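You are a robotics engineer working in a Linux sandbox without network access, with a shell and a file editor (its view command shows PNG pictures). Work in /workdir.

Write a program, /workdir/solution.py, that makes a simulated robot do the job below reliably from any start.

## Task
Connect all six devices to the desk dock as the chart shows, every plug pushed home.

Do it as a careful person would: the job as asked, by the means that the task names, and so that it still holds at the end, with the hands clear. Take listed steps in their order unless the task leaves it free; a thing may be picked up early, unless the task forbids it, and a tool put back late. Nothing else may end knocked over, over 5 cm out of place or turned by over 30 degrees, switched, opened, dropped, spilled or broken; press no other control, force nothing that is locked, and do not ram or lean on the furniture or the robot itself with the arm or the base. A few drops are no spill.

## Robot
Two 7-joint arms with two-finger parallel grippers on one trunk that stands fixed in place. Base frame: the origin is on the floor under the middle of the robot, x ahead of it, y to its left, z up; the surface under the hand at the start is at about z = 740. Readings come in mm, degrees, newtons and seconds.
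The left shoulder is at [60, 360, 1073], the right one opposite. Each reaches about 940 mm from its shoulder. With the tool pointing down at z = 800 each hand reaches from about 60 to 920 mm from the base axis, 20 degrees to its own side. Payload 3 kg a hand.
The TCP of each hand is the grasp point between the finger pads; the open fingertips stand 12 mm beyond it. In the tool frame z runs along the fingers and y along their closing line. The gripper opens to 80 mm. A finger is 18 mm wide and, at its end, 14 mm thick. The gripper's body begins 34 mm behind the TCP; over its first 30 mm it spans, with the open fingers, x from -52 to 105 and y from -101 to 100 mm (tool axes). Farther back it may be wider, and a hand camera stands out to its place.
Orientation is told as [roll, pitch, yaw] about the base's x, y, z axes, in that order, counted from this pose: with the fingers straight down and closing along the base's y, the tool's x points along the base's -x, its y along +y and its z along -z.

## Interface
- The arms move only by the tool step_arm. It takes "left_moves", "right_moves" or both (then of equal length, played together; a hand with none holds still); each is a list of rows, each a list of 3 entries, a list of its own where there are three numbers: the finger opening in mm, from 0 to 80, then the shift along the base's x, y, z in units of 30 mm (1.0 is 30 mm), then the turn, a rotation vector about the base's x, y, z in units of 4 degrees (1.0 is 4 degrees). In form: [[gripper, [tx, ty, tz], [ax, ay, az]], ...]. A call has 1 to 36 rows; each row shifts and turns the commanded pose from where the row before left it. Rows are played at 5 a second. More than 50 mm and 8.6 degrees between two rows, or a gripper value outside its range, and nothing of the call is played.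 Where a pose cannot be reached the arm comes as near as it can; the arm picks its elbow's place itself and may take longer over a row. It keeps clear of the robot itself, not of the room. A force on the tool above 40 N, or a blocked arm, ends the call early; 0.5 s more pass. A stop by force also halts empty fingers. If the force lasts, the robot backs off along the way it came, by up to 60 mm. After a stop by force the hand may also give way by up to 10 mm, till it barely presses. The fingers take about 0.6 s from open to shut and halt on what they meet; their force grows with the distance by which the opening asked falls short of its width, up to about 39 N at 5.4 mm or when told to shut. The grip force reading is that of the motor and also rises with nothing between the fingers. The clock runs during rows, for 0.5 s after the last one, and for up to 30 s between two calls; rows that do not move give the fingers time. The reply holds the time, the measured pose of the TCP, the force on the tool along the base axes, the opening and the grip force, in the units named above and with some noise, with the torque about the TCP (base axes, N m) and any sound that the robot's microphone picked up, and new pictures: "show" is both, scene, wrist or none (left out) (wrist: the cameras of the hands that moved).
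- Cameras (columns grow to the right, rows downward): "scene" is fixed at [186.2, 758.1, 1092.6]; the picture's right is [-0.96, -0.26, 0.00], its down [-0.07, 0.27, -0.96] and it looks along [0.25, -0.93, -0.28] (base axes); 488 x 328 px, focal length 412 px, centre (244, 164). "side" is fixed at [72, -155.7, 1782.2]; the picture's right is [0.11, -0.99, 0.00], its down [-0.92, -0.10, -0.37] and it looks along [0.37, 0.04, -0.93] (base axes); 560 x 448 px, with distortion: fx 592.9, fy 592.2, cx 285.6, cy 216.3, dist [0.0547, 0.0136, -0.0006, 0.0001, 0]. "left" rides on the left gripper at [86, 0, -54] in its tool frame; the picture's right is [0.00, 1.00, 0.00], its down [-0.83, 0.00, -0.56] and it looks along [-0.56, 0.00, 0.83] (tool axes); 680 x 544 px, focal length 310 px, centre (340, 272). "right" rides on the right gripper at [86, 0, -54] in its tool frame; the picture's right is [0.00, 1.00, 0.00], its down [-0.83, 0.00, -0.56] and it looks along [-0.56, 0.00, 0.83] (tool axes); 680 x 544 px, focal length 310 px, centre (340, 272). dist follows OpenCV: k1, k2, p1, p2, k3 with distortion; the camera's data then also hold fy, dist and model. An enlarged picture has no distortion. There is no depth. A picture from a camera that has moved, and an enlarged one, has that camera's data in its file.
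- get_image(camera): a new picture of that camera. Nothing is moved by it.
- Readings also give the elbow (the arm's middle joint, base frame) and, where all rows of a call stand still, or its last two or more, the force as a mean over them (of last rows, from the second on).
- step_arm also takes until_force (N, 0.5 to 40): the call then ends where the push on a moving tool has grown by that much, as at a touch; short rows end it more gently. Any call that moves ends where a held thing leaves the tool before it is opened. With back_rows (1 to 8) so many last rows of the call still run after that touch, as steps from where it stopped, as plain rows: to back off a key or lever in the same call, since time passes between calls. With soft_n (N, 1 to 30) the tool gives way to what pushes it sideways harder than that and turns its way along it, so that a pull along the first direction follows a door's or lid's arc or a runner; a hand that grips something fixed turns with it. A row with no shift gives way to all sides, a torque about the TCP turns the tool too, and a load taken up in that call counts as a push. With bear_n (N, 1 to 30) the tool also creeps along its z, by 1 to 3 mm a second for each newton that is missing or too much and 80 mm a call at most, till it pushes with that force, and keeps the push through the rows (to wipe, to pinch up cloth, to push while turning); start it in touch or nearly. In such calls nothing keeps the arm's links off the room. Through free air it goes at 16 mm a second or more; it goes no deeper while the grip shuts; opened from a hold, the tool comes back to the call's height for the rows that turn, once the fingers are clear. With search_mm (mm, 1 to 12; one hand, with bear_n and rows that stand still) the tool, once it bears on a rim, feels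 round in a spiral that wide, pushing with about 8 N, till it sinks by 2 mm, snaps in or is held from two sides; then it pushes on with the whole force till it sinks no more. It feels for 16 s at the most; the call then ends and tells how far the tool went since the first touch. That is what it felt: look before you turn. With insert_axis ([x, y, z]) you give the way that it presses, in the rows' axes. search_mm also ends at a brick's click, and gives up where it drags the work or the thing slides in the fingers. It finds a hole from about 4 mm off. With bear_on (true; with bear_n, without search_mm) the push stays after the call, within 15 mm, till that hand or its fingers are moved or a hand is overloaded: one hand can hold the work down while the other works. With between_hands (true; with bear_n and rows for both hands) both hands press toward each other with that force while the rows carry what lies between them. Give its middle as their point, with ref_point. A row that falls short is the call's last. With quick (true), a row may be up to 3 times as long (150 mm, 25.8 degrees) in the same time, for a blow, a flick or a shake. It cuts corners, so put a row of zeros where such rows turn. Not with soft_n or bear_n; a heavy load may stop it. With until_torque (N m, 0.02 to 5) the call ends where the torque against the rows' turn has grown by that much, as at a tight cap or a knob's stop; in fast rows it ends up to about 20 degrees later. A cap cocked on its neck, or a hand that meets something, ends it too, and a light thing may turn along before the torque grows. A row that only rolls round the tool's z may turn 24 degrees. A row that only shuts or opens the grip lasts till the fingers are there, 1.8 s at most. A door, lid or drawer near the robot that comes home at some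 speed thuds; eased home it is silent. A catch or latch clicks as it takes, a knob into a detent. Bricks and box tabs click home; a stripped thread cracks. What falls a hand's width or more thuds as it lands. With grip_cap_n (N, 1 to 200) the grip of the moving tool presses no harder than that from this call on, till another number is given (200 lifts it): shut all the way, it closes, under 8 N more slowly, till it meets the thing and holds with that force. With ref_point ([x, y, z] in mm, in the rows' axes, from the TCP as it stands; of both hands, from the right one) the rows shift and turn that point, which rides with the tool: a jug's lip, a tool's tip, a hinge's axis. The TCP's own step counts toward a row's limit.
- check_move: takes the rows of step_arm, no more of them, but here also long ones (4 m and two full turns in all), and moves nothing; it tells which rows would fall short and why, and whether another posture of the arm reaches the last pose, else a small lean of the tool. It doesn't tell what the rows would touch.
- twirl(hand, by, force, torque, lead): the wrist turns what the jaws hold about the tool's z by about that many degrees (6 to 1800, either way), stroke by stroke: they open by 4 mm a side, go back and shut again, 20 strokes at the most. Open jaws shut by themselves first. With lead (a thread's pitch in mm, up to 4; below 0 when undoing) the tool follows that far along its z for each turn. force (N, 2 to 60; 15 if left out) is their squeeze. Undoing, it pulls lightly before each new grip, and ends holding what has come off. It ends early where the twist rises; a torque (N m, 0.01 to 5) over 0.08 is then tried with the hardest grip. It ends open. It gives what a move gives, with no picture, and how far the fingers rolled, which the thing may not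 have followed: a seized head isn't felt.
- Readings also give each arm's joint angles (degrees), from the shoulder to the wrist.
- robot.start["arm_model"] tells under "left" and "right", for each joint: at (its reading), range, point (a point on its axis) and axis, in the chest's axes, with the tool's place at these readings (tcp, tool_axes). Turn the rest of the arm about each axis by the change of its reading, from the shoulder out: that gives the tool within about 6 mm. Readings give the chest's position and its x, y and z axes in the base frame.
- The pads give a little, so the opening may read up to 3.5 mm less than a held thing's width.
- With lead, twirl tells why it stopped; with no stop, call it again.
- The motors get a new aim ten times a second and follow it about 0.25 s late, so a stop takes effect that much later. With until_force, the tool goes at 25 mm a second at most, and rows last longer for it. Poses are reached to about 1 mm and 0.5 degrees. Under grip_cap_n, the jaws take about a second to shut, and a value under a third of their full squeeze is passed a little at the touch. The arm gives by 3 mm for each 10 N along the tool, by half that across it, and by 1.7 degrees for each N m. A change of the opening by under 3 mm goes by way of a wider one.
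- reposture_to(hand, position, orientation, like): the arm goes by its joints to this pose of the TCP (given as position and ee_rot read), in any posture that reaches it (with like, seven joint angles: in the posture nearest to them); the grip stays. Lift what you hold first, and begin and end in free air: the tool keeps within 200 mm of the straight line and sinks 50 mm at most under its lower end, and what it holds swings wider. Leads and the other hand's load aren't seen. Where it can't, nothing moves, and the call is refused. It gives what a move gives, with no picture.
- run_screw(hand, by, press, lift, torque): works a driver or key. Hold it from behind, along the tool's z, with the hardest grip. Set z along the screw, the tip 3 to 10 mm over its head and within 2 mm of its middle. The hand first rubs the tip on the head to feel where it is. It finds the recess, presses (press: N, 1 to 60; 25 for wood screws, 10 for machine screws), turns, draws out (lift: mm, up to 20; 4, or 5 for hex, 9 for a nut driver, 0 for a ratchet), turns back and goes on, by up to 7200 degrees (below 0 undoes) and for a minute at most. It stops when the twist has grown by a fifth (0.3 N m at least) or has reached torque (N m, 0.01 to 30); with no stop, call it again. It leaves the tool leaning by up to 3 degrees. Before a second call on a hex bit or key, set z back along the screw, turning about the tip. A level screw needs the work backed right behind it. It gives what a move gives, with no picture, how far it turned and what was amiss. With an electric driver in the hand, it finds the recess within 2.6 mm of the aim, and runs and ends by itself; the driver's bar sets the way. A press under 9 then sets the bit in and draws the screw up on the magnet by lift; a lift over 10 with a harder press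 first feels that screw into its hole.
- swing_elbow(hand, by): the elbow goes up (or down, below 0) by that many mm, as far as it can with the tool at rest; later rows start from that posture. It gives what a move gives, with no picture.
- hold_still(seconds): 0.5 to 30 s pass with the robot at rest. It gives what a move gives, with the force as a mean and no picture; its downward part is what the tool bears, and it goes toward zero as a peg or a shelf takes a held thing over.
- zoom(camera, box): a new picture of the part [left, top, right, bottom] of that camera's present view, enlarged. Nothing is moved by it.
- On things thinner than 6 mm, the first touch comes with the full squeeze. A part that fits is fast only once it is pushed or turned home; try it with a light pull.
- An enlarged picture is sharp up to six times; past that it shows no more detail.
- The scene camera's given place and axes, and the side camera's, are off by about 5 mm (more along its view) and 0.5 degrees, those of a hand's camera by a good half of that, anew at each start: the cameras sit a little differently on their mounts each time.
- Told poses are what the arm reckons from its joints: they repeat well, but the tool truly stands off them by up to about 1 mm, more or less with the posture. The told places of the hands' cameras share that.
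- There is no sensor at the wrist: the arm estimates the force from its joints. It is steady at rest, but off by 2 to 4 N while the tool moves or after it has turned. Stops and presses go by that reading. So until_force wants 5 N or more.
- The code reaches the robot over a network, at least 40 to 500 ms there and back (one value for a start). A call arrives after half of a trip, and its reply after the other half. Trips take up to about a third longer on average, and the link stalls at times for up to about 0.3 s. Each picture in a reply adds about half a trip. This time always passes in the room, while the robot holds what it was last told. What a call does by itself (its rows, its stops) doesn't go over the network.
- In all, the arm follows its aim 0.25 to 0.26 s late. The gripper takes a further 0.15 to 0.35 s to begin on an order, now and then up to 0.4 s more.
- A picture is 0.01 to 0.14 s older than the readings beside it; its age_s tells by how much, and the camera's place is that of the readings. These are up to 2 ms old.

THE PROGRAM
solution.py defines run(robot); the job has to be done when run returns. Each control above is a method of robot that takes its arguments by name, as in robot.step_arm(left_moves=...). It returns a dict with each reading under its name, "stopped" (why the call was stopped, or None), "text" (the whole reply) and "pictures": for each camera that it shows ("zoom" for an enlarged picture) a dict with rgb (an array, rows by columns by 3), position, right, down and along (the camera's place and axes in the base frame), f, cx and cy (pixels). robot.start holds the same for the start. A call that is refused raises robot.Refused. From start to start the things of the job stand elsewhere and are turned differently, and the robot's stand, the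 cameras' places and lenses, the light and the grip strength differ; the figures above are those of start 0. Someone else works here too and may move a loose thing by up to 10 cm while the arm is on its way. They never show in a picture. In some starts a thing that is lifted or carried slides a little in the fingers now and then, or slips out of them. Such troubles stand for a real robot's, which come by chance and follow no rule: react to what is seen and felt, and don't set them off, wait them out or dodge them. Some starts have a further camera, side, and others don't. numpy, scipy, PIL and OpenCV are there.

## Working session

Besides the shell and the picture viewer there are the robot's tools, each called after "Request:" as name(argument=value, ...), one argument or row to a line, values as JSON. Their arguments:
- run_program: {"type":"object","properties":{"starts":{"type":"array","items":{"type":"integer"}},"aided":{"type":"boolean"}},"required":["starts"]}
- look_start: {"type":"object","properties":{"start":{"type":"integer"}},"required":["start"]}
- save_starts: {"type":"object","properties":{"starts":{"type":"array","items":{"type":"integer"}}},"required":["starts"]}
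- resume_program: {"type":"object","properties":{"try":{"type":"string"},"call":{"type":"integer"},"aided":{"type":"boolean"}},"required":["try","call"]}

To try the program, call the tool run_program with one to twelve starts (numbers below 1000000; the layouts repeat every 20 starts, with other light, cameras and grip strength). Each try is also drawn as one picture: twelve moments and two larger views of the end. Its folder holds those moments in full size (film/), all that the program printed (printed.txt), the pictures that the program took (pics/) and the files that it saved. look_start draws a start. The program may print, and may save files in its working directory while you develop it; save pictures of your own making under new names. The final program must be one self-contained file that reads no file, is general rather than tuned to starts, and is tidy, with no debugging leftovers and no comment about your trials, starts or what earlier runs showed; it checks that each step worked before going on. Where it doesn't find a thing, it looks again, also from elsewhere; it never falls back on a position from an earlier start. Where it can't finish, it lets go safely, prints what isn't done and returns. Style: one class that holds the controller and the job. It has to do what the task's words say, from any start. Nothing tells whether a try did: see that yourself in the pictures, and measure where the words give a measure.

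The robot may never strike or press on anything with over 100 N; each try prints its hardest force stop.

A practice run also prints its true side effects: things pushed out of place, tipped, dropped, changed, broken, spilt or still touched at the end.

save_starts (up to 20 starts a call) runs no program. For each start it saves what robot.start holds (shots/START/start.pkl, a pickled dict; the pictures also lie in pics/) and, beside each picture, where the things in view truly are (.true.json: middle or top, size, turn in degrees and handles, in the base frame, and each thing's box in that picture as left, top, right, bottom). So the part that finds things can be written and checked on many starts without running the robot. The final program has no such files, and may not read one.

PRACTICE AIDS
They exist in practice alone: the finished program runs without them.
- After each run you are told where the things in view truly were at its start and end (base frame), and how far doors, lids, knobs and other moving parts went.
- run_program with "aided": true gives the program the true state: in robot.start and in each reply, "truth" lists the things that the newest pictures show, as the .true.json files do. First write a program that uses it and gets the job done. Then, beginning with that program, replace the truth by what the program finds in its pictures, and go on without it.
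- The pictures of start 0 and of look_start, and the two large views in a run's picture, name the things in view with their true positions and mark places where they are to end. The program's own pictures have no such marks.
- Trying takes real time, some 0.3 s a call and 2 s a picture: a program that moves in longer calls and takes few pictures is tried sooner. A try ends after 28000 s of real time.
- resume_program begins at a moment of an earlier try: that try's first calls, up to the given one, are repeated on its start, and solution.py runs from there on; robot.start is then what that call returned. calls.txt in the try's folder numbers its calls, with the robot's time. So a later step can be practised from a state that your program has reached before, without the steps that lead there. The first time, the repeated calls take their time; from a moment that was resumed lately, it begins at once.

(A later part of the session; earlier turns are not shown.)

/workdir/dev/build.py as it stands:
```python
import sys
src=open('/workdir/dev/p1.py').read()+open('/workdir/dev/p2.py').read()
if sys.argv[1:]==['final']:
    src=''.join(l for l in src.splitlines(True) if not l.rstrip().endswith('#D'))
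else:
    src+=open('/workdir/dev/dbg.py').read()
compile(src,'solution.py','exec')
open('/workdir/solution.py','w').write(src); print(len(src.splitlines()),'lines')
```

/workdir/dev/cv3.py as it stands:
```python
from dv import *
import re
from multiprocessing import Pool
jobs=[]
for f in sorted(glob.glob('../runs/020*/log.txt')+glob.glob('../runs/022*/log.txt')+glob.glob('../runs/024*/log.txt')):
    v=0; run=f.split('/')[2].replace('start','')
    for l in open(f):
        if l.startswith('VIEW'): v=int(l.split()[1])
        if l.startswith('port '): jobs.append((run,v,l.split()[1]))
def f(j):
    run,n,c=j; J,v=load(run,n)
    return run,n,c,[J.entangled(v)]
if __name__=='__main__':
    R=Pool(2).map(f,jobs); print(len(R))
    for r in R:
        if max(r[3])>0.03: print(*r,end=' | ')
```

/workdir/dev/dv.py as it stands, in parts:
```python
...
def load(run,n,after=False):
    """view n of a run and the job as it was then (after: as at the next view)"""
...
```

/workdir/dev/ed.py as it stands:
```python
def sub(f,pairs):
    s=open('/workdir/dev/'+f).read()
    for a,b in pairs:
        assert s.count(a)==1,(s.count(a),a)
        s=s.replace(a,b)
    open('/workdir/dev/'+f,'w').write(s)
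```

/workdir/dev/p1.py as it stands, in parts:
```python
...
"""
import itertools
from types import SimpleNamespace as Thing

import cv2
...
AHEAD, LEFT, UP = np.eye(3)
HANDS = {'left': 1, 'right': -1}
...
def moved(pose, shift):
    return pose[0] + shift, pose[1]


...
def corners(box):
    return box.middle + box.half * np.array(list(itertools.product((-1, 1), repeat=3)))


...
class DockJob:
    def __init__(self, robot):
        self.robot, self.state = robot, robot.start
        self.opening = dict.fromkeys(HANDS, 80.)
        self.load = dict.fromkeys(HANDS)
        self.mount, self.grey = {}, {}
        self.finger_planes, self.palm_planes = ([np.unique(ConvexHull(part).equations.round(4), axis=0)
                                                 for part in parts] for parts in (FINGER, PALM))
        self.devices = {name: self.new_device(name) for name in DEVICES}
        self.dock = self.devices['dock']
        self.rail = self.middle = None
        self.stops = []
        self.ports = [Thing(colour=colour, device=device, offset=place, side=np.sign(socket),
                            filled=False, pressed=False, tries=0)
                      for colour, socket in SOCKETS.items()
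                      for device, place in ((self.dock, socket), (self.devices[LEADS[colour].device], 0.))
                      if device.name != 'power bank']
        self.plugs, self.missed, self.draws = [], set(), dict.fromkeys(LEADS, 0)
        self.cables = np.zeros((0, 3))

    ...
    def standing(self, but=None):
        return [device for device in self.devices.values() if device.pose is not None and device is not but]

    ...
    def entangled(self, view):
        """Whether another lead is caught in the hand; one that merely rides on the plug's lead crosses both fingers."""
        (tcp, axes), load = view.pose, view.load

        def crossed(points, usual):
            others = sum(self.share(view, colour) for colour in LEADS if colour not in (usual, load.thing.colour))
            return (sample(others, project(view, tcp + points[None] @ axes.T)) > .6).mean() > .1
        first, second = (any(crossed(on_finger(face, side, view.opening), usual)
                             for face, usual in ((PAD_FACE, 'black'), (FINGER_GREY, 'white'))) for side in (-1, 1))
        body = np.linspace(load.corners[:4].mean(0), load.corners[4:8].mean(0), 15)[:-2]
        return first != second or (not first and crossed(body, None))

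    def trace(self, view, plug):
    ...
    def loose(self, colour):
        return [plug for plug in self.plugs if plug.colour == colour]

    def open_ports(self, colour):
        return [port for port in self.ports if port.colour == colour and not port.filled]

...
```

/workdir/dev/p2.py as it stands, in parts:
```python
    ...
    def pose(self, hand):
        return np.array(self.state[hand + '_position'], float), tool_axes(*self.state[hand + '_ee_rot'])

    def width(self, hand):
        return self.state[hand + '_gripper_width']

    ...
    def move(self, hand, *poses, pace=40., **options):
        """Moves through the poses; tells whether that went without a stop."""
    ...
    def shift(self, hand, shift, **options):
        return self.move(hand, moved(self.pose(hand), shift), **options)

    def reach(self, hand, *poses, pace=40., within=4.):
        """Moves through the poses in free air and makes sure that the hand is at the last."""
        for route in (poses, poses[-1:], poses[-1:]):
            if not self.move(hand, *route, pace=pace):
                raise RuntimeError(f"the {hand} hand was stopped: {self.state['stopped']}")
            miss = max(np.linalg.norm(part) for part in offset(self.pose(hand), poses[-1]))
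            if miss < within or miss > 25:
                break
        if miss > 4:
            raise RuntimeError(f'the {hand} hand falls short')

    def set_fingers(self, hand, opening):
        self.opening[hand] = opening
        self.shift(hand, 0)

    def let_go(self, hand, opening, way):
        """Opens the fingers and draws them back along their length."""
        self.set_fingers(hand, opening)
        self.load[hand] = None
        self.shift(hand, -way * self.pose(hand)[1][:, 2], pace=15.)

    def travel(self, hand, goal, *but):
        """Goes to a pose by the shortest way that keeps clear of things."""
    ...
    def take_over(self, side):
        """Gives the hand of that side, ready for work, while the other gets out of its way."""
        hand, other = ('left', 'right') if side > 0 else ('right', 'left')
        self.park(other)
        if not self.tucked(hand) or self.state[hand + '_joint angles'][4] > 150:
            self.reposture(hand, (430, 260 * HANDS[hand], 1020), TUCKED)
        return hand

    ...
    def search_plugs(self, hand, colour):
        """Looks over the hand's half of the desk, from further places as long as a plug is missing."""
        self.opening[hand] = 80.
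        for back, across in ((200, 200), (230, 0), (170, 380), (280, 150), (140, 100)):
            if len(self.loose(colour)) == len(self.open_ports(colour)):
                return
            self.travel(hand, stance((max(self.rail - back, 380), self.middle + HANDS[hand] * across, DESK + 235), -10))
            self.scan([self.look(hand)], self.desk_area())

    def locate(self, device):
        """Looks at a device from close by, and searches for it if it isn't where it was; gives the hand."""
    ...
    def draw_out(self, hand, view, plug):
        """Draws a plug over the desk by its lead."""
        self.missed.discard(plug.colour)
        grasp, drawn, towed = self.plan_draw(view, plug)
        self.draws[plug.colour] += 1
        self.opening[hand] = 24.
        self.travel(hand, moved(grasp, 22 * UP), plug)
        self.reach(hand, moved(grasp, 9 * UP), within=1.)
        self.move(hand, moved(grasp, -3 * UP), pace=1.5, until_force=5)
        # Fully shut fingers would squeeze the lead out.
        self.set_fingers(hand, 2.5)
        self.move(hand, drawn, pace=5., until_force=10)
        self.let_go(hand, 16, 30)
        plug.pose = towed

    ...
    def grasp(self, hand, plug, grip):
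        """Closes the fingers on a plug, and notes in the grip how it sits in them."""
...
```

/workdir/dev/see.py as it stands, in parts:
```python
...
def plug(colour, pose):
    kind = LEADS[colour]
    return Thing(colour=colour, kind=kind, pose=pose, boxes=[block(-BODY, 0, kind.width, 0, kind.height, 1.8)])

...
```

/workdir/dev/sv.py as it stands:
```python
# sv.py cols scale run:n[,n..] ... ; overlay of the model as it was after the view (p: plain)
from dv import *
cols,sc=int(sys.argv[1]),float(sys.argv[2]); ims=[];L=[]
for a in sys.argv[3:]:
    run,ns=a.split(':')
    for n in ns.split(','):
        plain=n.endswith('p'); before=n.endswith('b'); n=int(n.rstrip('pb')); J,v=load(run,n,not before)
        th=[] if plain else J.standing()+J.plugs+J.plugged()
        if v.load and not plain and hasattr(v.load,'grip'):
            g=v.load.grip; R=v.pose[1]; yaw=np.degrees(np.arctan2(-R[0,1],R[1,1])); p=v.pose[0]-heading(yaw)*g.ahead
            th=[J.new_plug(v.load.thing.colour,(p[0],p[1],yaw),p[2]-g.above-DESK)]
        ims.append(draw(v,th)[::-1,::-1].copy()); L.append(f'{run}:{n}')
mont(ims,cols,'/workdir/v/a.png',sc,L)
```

```bash
cd /workdir/dev; for r in ../runs/024* ../runs/025*; do grep -A9 '^DRAW' $r/log.txt | grep -E 'DRAW|until_force.: 5|until_force=5' | cut -c1-200; done | head -60
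```

```text
DRAW black [433.1  27.  -23.5] 23 [384.9  48.9 752. ] [331.2   3.9 754. ] [384.2   3.9   0. ]
DRAW black [391.    1.5 -12. ] 33 [348.3  13.9 752. ] [313.9  42.8 754. ] [358.3  42.8   0. ]
DRAW blue [449.5 -12.1  -8.5] 9 [404.9  -6.7 752. ] [334.9  -6.7 754. ] [379.8  -6.7   0. ]
DRAW black [501.2  80.    2.5] 9 [448.2  77.2 752. ] [413.8 106.1 754. ] [466.8 106.1   0. ]
DRAW blue [490.4  -4.   -1.5] 17 [437.4  -3.  752. ] [392.4  -3.  754. ] [445.4  -3.    0. ]
DRAW red [550.2 -61.2  23.5] 8 [502.6 -84.2 752. ] [ 468.1 -113.1  754. ] [ 521.  -113.1    0. ]
DRAW white [ 592.8 -174.6   -1.5] 5 [ 539.9 -173.2  752. ] [ 494.9 -173.2  754. ] [ 547.9 -173.2    0. ]
DRAW black [438.7  27.7 -19.5] 26 [389.   46.2 752. ] [335.4   1.2 754. ] [388.4   1.2   0. ]
DRAW blue [490.6  -4.3  -2. ] 17 [437.7  -2.8 752. ] [392.7  -2.8 754. ] [445.7  -2.8   0. ]
DRAW blue [553.9  74.5 -12.5] 71 [480.7 101.  752. ] [445.7  40.4 754. ] [527.   27.8  -3.8]
DRAW blue [517.5  45.1 -30.5] 22 [465.   36.8 752. ] [399.2  12.9 754. ] [451.7  21.1  -9.2]
DRAW blue [517.   39.9 -31.5] 15 [453.1  46.2 752. ] [387.3  22.3 754. ] [455.6  17.5  -9.4]
DRAW blue [516.5  37.5 -45. ] 17 [448.7  51.2 752. ] [383.   27.2 754. ] [459.3  16.7 -13.5]
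DRAW blue [513.  35. -51.] 21 [449.3  49.7 752. ] [383.5  25.7 754. ] [452.6  13.  -15.3]
DRAW blue [515.   36.  -53.5] 20 [452.6  47.1 752. ] [386.8  23.2 754. ] [452.8  13.3 -16.1]
DRAW blue [514.1  35.6 -53. ] 27 [397.   77.4 752. ] [362.   16.7 754. ] [497.2   6.4 -15.9]
DRAW blue [514.3  38.3 -53.5] 26 [425.9  27.6 752. ] [372.2 -17.4 754. ] [478.2   7.9 -16.1]
DRAW blue [498.1  63.8 119.5] 67 [421.  28. 752.] [386.  -32.7 754. ] [473.4  21.   35.9]
```

```bash
cd /workdir/dev; for r in ../runs/024* ../runs/025*; do awk '/^DRAW/{c=0; on=1; print substr($0,1,40)} on&&/^ +#/{c++; if (c>=3&&c<=6) print} /^VIEW/{on=0}' $r/log.txt | sed -E 's/ el\[[^]]*\]//; s/ q\[[^]]*\]//; s/ r\[[^]]*\]//; s/^ +//' | cut -c1-90; done | head -75
```

```text
DRAW black [433.1  27.  -23.5] 23 [384.9
#208 t409.4 l n9 p[384.9, 49.7, 752.5] F[0.6, -0.2, -1.0] w24.2 stopped in row 8 (left han
#209 t411.1 l n2 p[384.9, 49.7, 752.5] F[0.2, 0.1, -1.1] w3.7  
#210 t415.3 l n16 p[330.6, 2.8, 753.5] F[0.9, -1.3, 1.6] w3.7  
#211 t417.1 l n2 p[330.7, 2.9, 753.5] F[0.3, -1.6, 1.4] w15.6  
DRAW black [391.    1.5 -12. ] 33 [348.3
#217 t428.2 l n10 p[347.9, 14.3, 752.4] F[-1.7, 0.3, 1.2] w23.7 stopped in row 9 (left han
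#218 t430.7 l n2 p[348.0, 14.2, 752.5] F[-1.3, 0.6, 0.9] w4.8  
#219 t433.7 l n10 p[314.0, 43.2, 754.2] F[2.0, -1.3, 0.3] w4.8  
#220 t435.2 l n2 p[314.1, 43.2, 754.1] F[1.9, -1.5, 0.6] w15.9  
DRAW blue [449.5 -12.1  -8.5] 9 [404.9  
#241 t474.1 l n10 p[405.0, -6.9, 752.4] F[-0.4, 0.4, -0.1] w23.7 stopped in row 10 (left h
#242 t476.3 l n2 p[405.0, -6.9, 752.4] F[0.0, 0.6, -0.3] w5.1  
#243 t480.4 l n16 p[334.7, -6.9, 753.9] F[1.1, -0.7, -0.9] w5.1  
#244 t482.3 l n2 p[334.8, -6.9, 753.9] F[1.0, -1.1, -1.1] w16.1  
DRAW black [501.2  80.    2.5] 9 [448.2 
#100 t188.8 l n10 p[447.7, 76.7, 752.3] F[-0.6, -0.3, 0.6] w24.0 stopped in row 9 (left ha
#101 t190.4 l n2 p[447.7, 76.7, 752.3] F[-0.9, -0.5, 0.5] w3.8  
#102 t193.1 l n10 p[413.7, 106.7, 754.0] F[-0.1, -0.2, -1.5] w3.8  
#103 t194.7 l n2 p[413.8, 106.7, 754.0] F[-0.1, -0.3, -1.5] w15.7  
DRAW blue [490.4  -4.   -1.5] 17 [437.4 
#127 t230.9 l n10 p[437.5, -3.3, 752.6] F[-1.0, 0.8, 1.8] w23.8 stopped in row 9 (left han
#128 t232.5 l n2 p[437.5, -3.2, 752.6] F[-0.5, 0.9, 1.6] w3.5  
#129 t235.4 l n11 p[392.2, -3.3, 753.6] F[-2.3, -3.0, 0.2] w3.5  
#130 t236.9 l n2 p[392.3, -3.3, 753.6] F[-0.8, -2.1, 0.0] w15.6  
DRAW red [550.2 -61.2  23.5] 8 [502.6 -8
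#208 t324.4 r n9 p[502.7, -83.8, 752.5] F[-0.6, -0.2, -0.2] w23.8 stopped in row 8 (right 
#209 t326.0 r n2 p[502.6, -83.9, 752.5] F[-0.8, -0.3, 0.3] w2.7  
#210 t328.7 r n11 p[468.2, -113.0, 753.3] F[-0.6, -1.4, 0.0] w2.7  
#211 t329.9 r n2 p[468.2, -112.9, 753.4] F[-0.6, -1.4, 0.1] w16.0  
DRAW white [ 592.8 -174.6   -1.5] 5 [ 53
#148 t259.2 r n10 p[539.8, -173.3, 751.8] F[-0.7, -0.1, 0.1] w23.7 stopped in row 8 (right
#149 t260.7 r n2 p[539.8, -173.3, 751.8] F[-0.7, 0.1, 0.1] w3.6  
#150 t263.6 r n11 p[495.0, -173.4, 754.1] F[0.0, 0.3, 0.1] w3.6  
#151 t264.9 r n2 p[495.0, -173.4, 754.0] F[-0.4, 0.1, 0.6] w15.6  
DRAW black [438.7  27.7 -19.5] 26 [389. 
#201 t331.5 l n10 p[389.3, 46.5, 752.2] F[-0.6, 0.4, 1.1] w24.3 stopped in row 10 (left ha
#202 t333.6 l n2 p[389.3, 46.6, 752.2] F[-0.4, 0.0, -0.1] w5.3  
#203 t337.4 l n16 p[335.8, 1.9, 753.5] F[-0.8, -0.5, -3.2] w5.4  
#204 t338.8 l n2 p[334.8, 2.0, 753.5] F[-1.3, -0.4, -2.7] w16.4  
DRAW blue [490.6  -4.3  -2. ] 17 [437.7 
#128 t277.4 l n10 p[437.8, -3.2, 752.4] F[-0.3, 1.4, 1.0] w23.7 stopped in row 9 (left han
#129 t279.6 l n2 p[437.8, -3.2, 752.4] F[-1.3, -0.6, 0.4] w2.7  
#130 t282.8 l n11 p[392.8, -3.7, 754.2] F[-0.1, 0.3, -1.2] w2.7  
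#131 t284.4 l n2 p[392.9, -3.1, 754.0] F[1.2, -1.2, -0.4] w15.7  
DRAW blue [553.9  74.5 -12.5] 71 [480.7 
#9 t383.8 l n9 p[481.5, 100.7, 756.3] F[0.3, 0.1, 1.6] w23.8 stopped in row 6 (left hand):
#10 t385.2 l n2 p[481.8, 101.2, 756.5] F[2.6, 0.7, 1.5] w2.1  
#11 t389.0 l n16 p[448.1, 41.9, 755.8] F[6.8, 4.2, 8.0] w2.5  
#12 t391.4 l n2 p[448.5, 42.5, 756.5] F[1.5, -1.2, -0.4] w15.8  
DRAW blue [517.5  45.1 -30.5] 22 [465.  
#18 t402.0 l n4 p[482.1, 66.4, 841.1] F[-0.4, 0.4, -0.3] w43.9  
DRAW blue [517.   39.9 -31.5] 15 [453.1 
#24 t411.9 l n3 p[481.7, 62.1, 841.6] F[-0.3, 0.4, 1.0] w43.9  
DRAW blue [516.5  37.5 -45. ] 17 [448.7 
#28 t418.8 l n8 p[487.3, 66.1, 841.5] F[1.2, -1.3, 2.4] w43.9  
DRAW blue [513.  35. -51.] 21 [449.3  49
#34 t426.7 l n3 p[485.3, 65.1, 841.9] F[1.0, 0.4, 2.1] w43.9  
DRAW blue [515.   36.  -53.5] 20 [452.6 
#38 t431.7 l n2 p[452.9, 47.3, 764.6] F[-6.2, 2.2, 18.8] w23.9  
#39 t432.7 l n2 p[453.0, 47.4, 764.3] F[-8.4, 3.6, 27.9] w23.9  
#40 t433.9 l n12 p[453.6, 47.8, 763.7] F[0.3, 0.8, 0.7] w23.9 stopped in row 3 (left hand)
#41 t435.4 l n2 p[453.5, 47.7, 764.4] F[0.7, 0.0, 0.3] w1.6  
DRAW blue [514.1  35.6 -53. ] 27 [397.  
#53 t454.6 l n10 p[397.1, 77.3, 752.3] F[0.1, 0.9, 0.1] w23.6 stopped in row 9 (left hand)
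#54 t456.0 l n2 p[397.1, 77.3, 752.3] F[0.3, 0.5, -0.8] w3.7  
#55 t459.8 l n16 p[362.6, 16.5, 753.9] F[1.3, 0.9, -1.6] w3.7  
#56 t461.5 l n2 p[362.6, 16.5, 753.9] F[1.2, 0.9, -1.6] w15.7  
DRAW blue [514.3  38.3 -53.5] 26 [425.9 
#64 t473.6 l n2 p[426.6, 27.9, 761.2] F[0.1, 0.2, 0.2] w23.6  
#65 t475.4 l n10 p[425.8, 28.0, 755.9] F[0.3, 1.0, 2.3] w23.6 stopped in row 6 (left hand)
#66 t477.9 l n2 p[425.6, 27.8, 756.1] F[0.5, 0.2, 0.0] w3.9  
#67 t480.6 l n15 p[398.9, 4.2, 755.9] F[0.6, -0.6, 1.4] w3.9 stopped in row 10 (left hand)
DRAW blue [498.1  63.8 119.5] 67 [421.  
#87 t514.6 l n10 p[421.1, 27.8, 756.1] F[1.4, 0.0, -0.7] w23.8 stopped in row 7 (left hand
```

```bash
cd /workdir/dev; cp p1.py p1_025.py; cp p2.py p2_025.py; python - <<'E'
from ed import sub
sub('p1.py',[("""        body = np.linspace(load.corners[:4].mean(0), load.corners[4:8].mean(0), 15)[:-2]
        return first != second or (not first and crossed(body, None))
""","""        body = np.linspace(load.corners[:4].mean(0), load.corners[4:8].mean(0), 15)[:-2]
        return first != second or (not first and crossed(body, 'white' if load.thing.colour == 'black' else None))
""")])
sub('p2.py',[("""        self.travel(hand, moved(grasp, 22 * UP), plug)
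        self.reach(hand, moved(grasp, 9 * UP), within=1.)
        self.move(hand, moved(grasp, -3 * UP), pace=1.5, until_force=5)
        # Fully shut fingers would squeeze the lead out.
""","""        self.travel(hand, moved(grasp, 34 * UP), plug)
        self.reach(hand, moved(grasp, 26 * UP), within=1.)
        if self.move(hand, moved(grasp, 8 * UP), pace=4., until_force=9):
            self.move(hand, moved(grasp, -3 * UP), pace=1.5, until_force=5)
        if self.pose(hand)[0][2] > grasp[0][2] + 2.5:
            self.shift(hand, 30 * UP, pace=15.)
            raise RuntimeError(f'the fingers do not get down to the desk beside the {plug.colour} lead')
        # Fully shut fingers would squeeze the lead out.
"""),
("""        self.opening[hand] = 80.
        for back, across in ((200, 200), (230, 0), (170, 380), (280, 150), (140, 100)):
            if len(self.loose(colour)) == len(self.open_ports(colour)):
                return
""","""        for back, across in ((200, 200), (230, 0), (170, 380), (280, 150), (140, 100)):
            if len(self.loose(colour)) == len(self.open_ports(colour)):
                return
            self.take_over(HANDS[hand])
            self.opening[hand] = 80.
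""")])
E
grep -n "def attempt" -A18 p2.py; python cv3.py
```

```text
643:    def attempt(self, step, *things):
644-        """Runs a step and gives its result; if it fails, says why and frees the hands."""
645-        try:
646-            return step(*things)
647-        except (RuntimeError, self.robot.Refused) as trouble:
648-            print(f'{self.state["time"]:.0f} s: {trouble}')
649-            self.note('TROUBLE', trouble)  #D
650-        for hand in HANDS:
651-            try:
652-                if self.load[hand]:
653-                    self.lay_down(hand, self.rail - 150)
654-            except (RuntimeError, self.robot.Refused):
655-                if self.load[hand]:
656-                    self.shift(hand, (DESK + 17 - self.pose(hand)[0][2]) * UP, pace=4., until_force=7)
657-                    self.let_go(hand, self.width(hand) + 10, 40)
658-
659-    def drawback(self, port):
660-        """What speaks against doing this port next. A lead goes into the dock first, inner leads before the
661-        outer ones that loop round them, and no lead should come to lie on another's plug."""
400
020_61 36 blue [True] | 020_69 37 black [np.True_] | 022_91 42 yellow [np.True_] | 022_91 45 yellow [np.True_] | 024_81 39 black [True] | 
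```

```bash
cd /workdir/dev; diff p2_025.py p2.py; diff p1_025.py p1.py; python sv.py 3 0.6 020_61:36 020_69:37 022_91:42,45 024_81:39
```

```text
154d153
<         self.opening[hand] = 80.
157a157,158
>             self.take_over(HANDS[hand])
>             self.opening[hand] = 80.
397,399c398,404
<         self.travel(hand, moved(grasp, 22 * UP), plug)
<         self.reach(hand, moved(grasp, 9 * UP), within=1.)
<         self.move(hand, moved(grasp, -3 * UP), pace=1.5, until_force=5)
---
>         self.travel(hand, moved(grasp, 34 * UP), plug)
>         self.reach(hand, moved(grasp, 26 * UP), within=1.)
>         if self.move(hand, moved(grasp, 8 * UP), pace=4., until_force=9):
>             self.move(hand, moved(grasp, -3 * UP), pace=1.5, until_force=5)
>         if self.pose(hand)[0][2] > grasp[0][2] + 2.5:
>             self.shift(hand, 30 * UP, pace=15.)
>             raise RuntimeError(f'the fingers do not get down to the desk beside the {plug.colour} lead')
545c545
<         return first != second or (not first and crossed(body, None))
---
>         return first != second or (not first and crossed(body, 'white' if load.thing.colour == 'black' else None))
```

View /workdir/v/a.png

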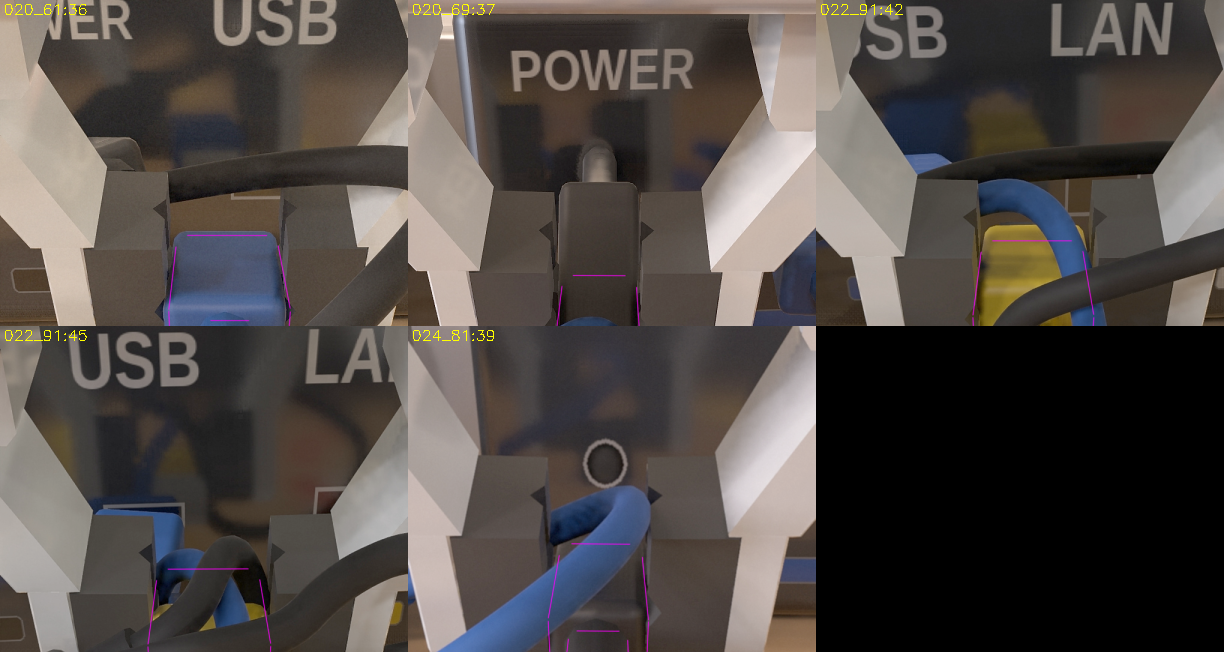

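```bash
cd /workdir/dev; python - <<'E'
from ed import sub
sub('p2.py',[("""            if not self.move(hand, *route, pace=pace):
                raise RuntimeError(f"the {hand} hand was stopped: {self.state['stopped']}")
""","""            if not self.move(hand, *route, pace=pace):
                self.suspect_near(hand)
                raise RuntimeError(f"the {hand} hand was stopped: {self.state['stopped']}")
"""),
("""    def set_fingers(self, hand, opening):""","""    def suspect_near(self, hand):
        \"\"\"The hand has met something: the devices beside it may not stand where they are thought to.\"\"\"
        place = self.pose(hand)[0][:2]
        self.suspects = [device for device in self.standing() if np.linalg.norm(device.pose[:2] - place) < 190]

    def set_fingers(self, hand, opening):"""),
("""        if self.pose(hand)[0][2] > grasp[0][2] + 2.5:
            self.shift(hand, 30 * UP, pace=15.)
""","""        else:
            self.suspect_near(hand)
        if self.pose(hand)[0][2] > grasp[0][2] + 2.5:
            self.shift(hand, 30 * UP, pace=15.)
"""),
("""                    self.let_go(hand, self.width(hand) + 10, 40)

""","""                    self.let_go(hand, self.width(hand) + 10, 40)
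        suspects, self.suspects = self.suspects, []
        for device in suspects:
            with suppress(RuntimeError, self.robot.Refused):
                self.locate(device)

"""),
("""says why and frees the hands.""","""says why, frees the hands and looks at what they met."""),
])
sub('p1.py',[("import itertools\n","import itertools\nfrom contextlib import suppress\n"),
("        self.stops = []\n","        self.stops, self.suspects = [], []\n")])
E
grep -n "hand" p2.py | sed -n 1,3p; grep -n "def connect" -A24 p2.py; python build.py; cp ../solution.py sol_026.py
```

```text
4:    def pose(self, hand):
5:        return np.array(self.state[hand + '_position'], float), tool_axes(*self.state[hand + '_ee_rot'])
7:    def width(self, hand):
553:    def connect(self, port):
554-        if not port.device.seated:
555-            self.seat(port.device)
556-        if not port.device.seated:
557-            raise RuntimeError(f'no room to push the {port.device.name} against the rail')
558-        hand = self.take_over(port.side)
559-        plug = self.seek_plug(hand, port)
560-        for other in self.in_the_way(port):
561-            self.note('WAY', other.colour, other.pose, round(self.intrusion(port.colour, other, 20)))  #D
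562-            self.attempt(self.clear_away, hand, other, self.rail - 112)
563-            plug = self.seek_plug(hand, port)
564-        if not self.plan_grip(plug, port):
565-            self.clear_away(hand, plug, self.rail - 150)
566-            plug = self.seek_plug(hand, port)
567-        grip = self.plan_grip(plug, port)
568-        if not grip:
569-            raise RuntimeError(f'no room for the fingers at the {port.colour} plug')
570-        self.pick(hand, plug, grip, port.tries < 4)
571-        self.line_up(hand, port)
572-        if not self.push_home(hand, port):
573-            self.inspect(port, doubtful=True)
574-
575-    def line_up(self, hand, port):
576-        """Sights the port over the held plug, and brings the tip before it."""
577-        grip, tip, device = self.load[hand].grip, LEADS[port.colour].tip, port.device
1351 lines
```

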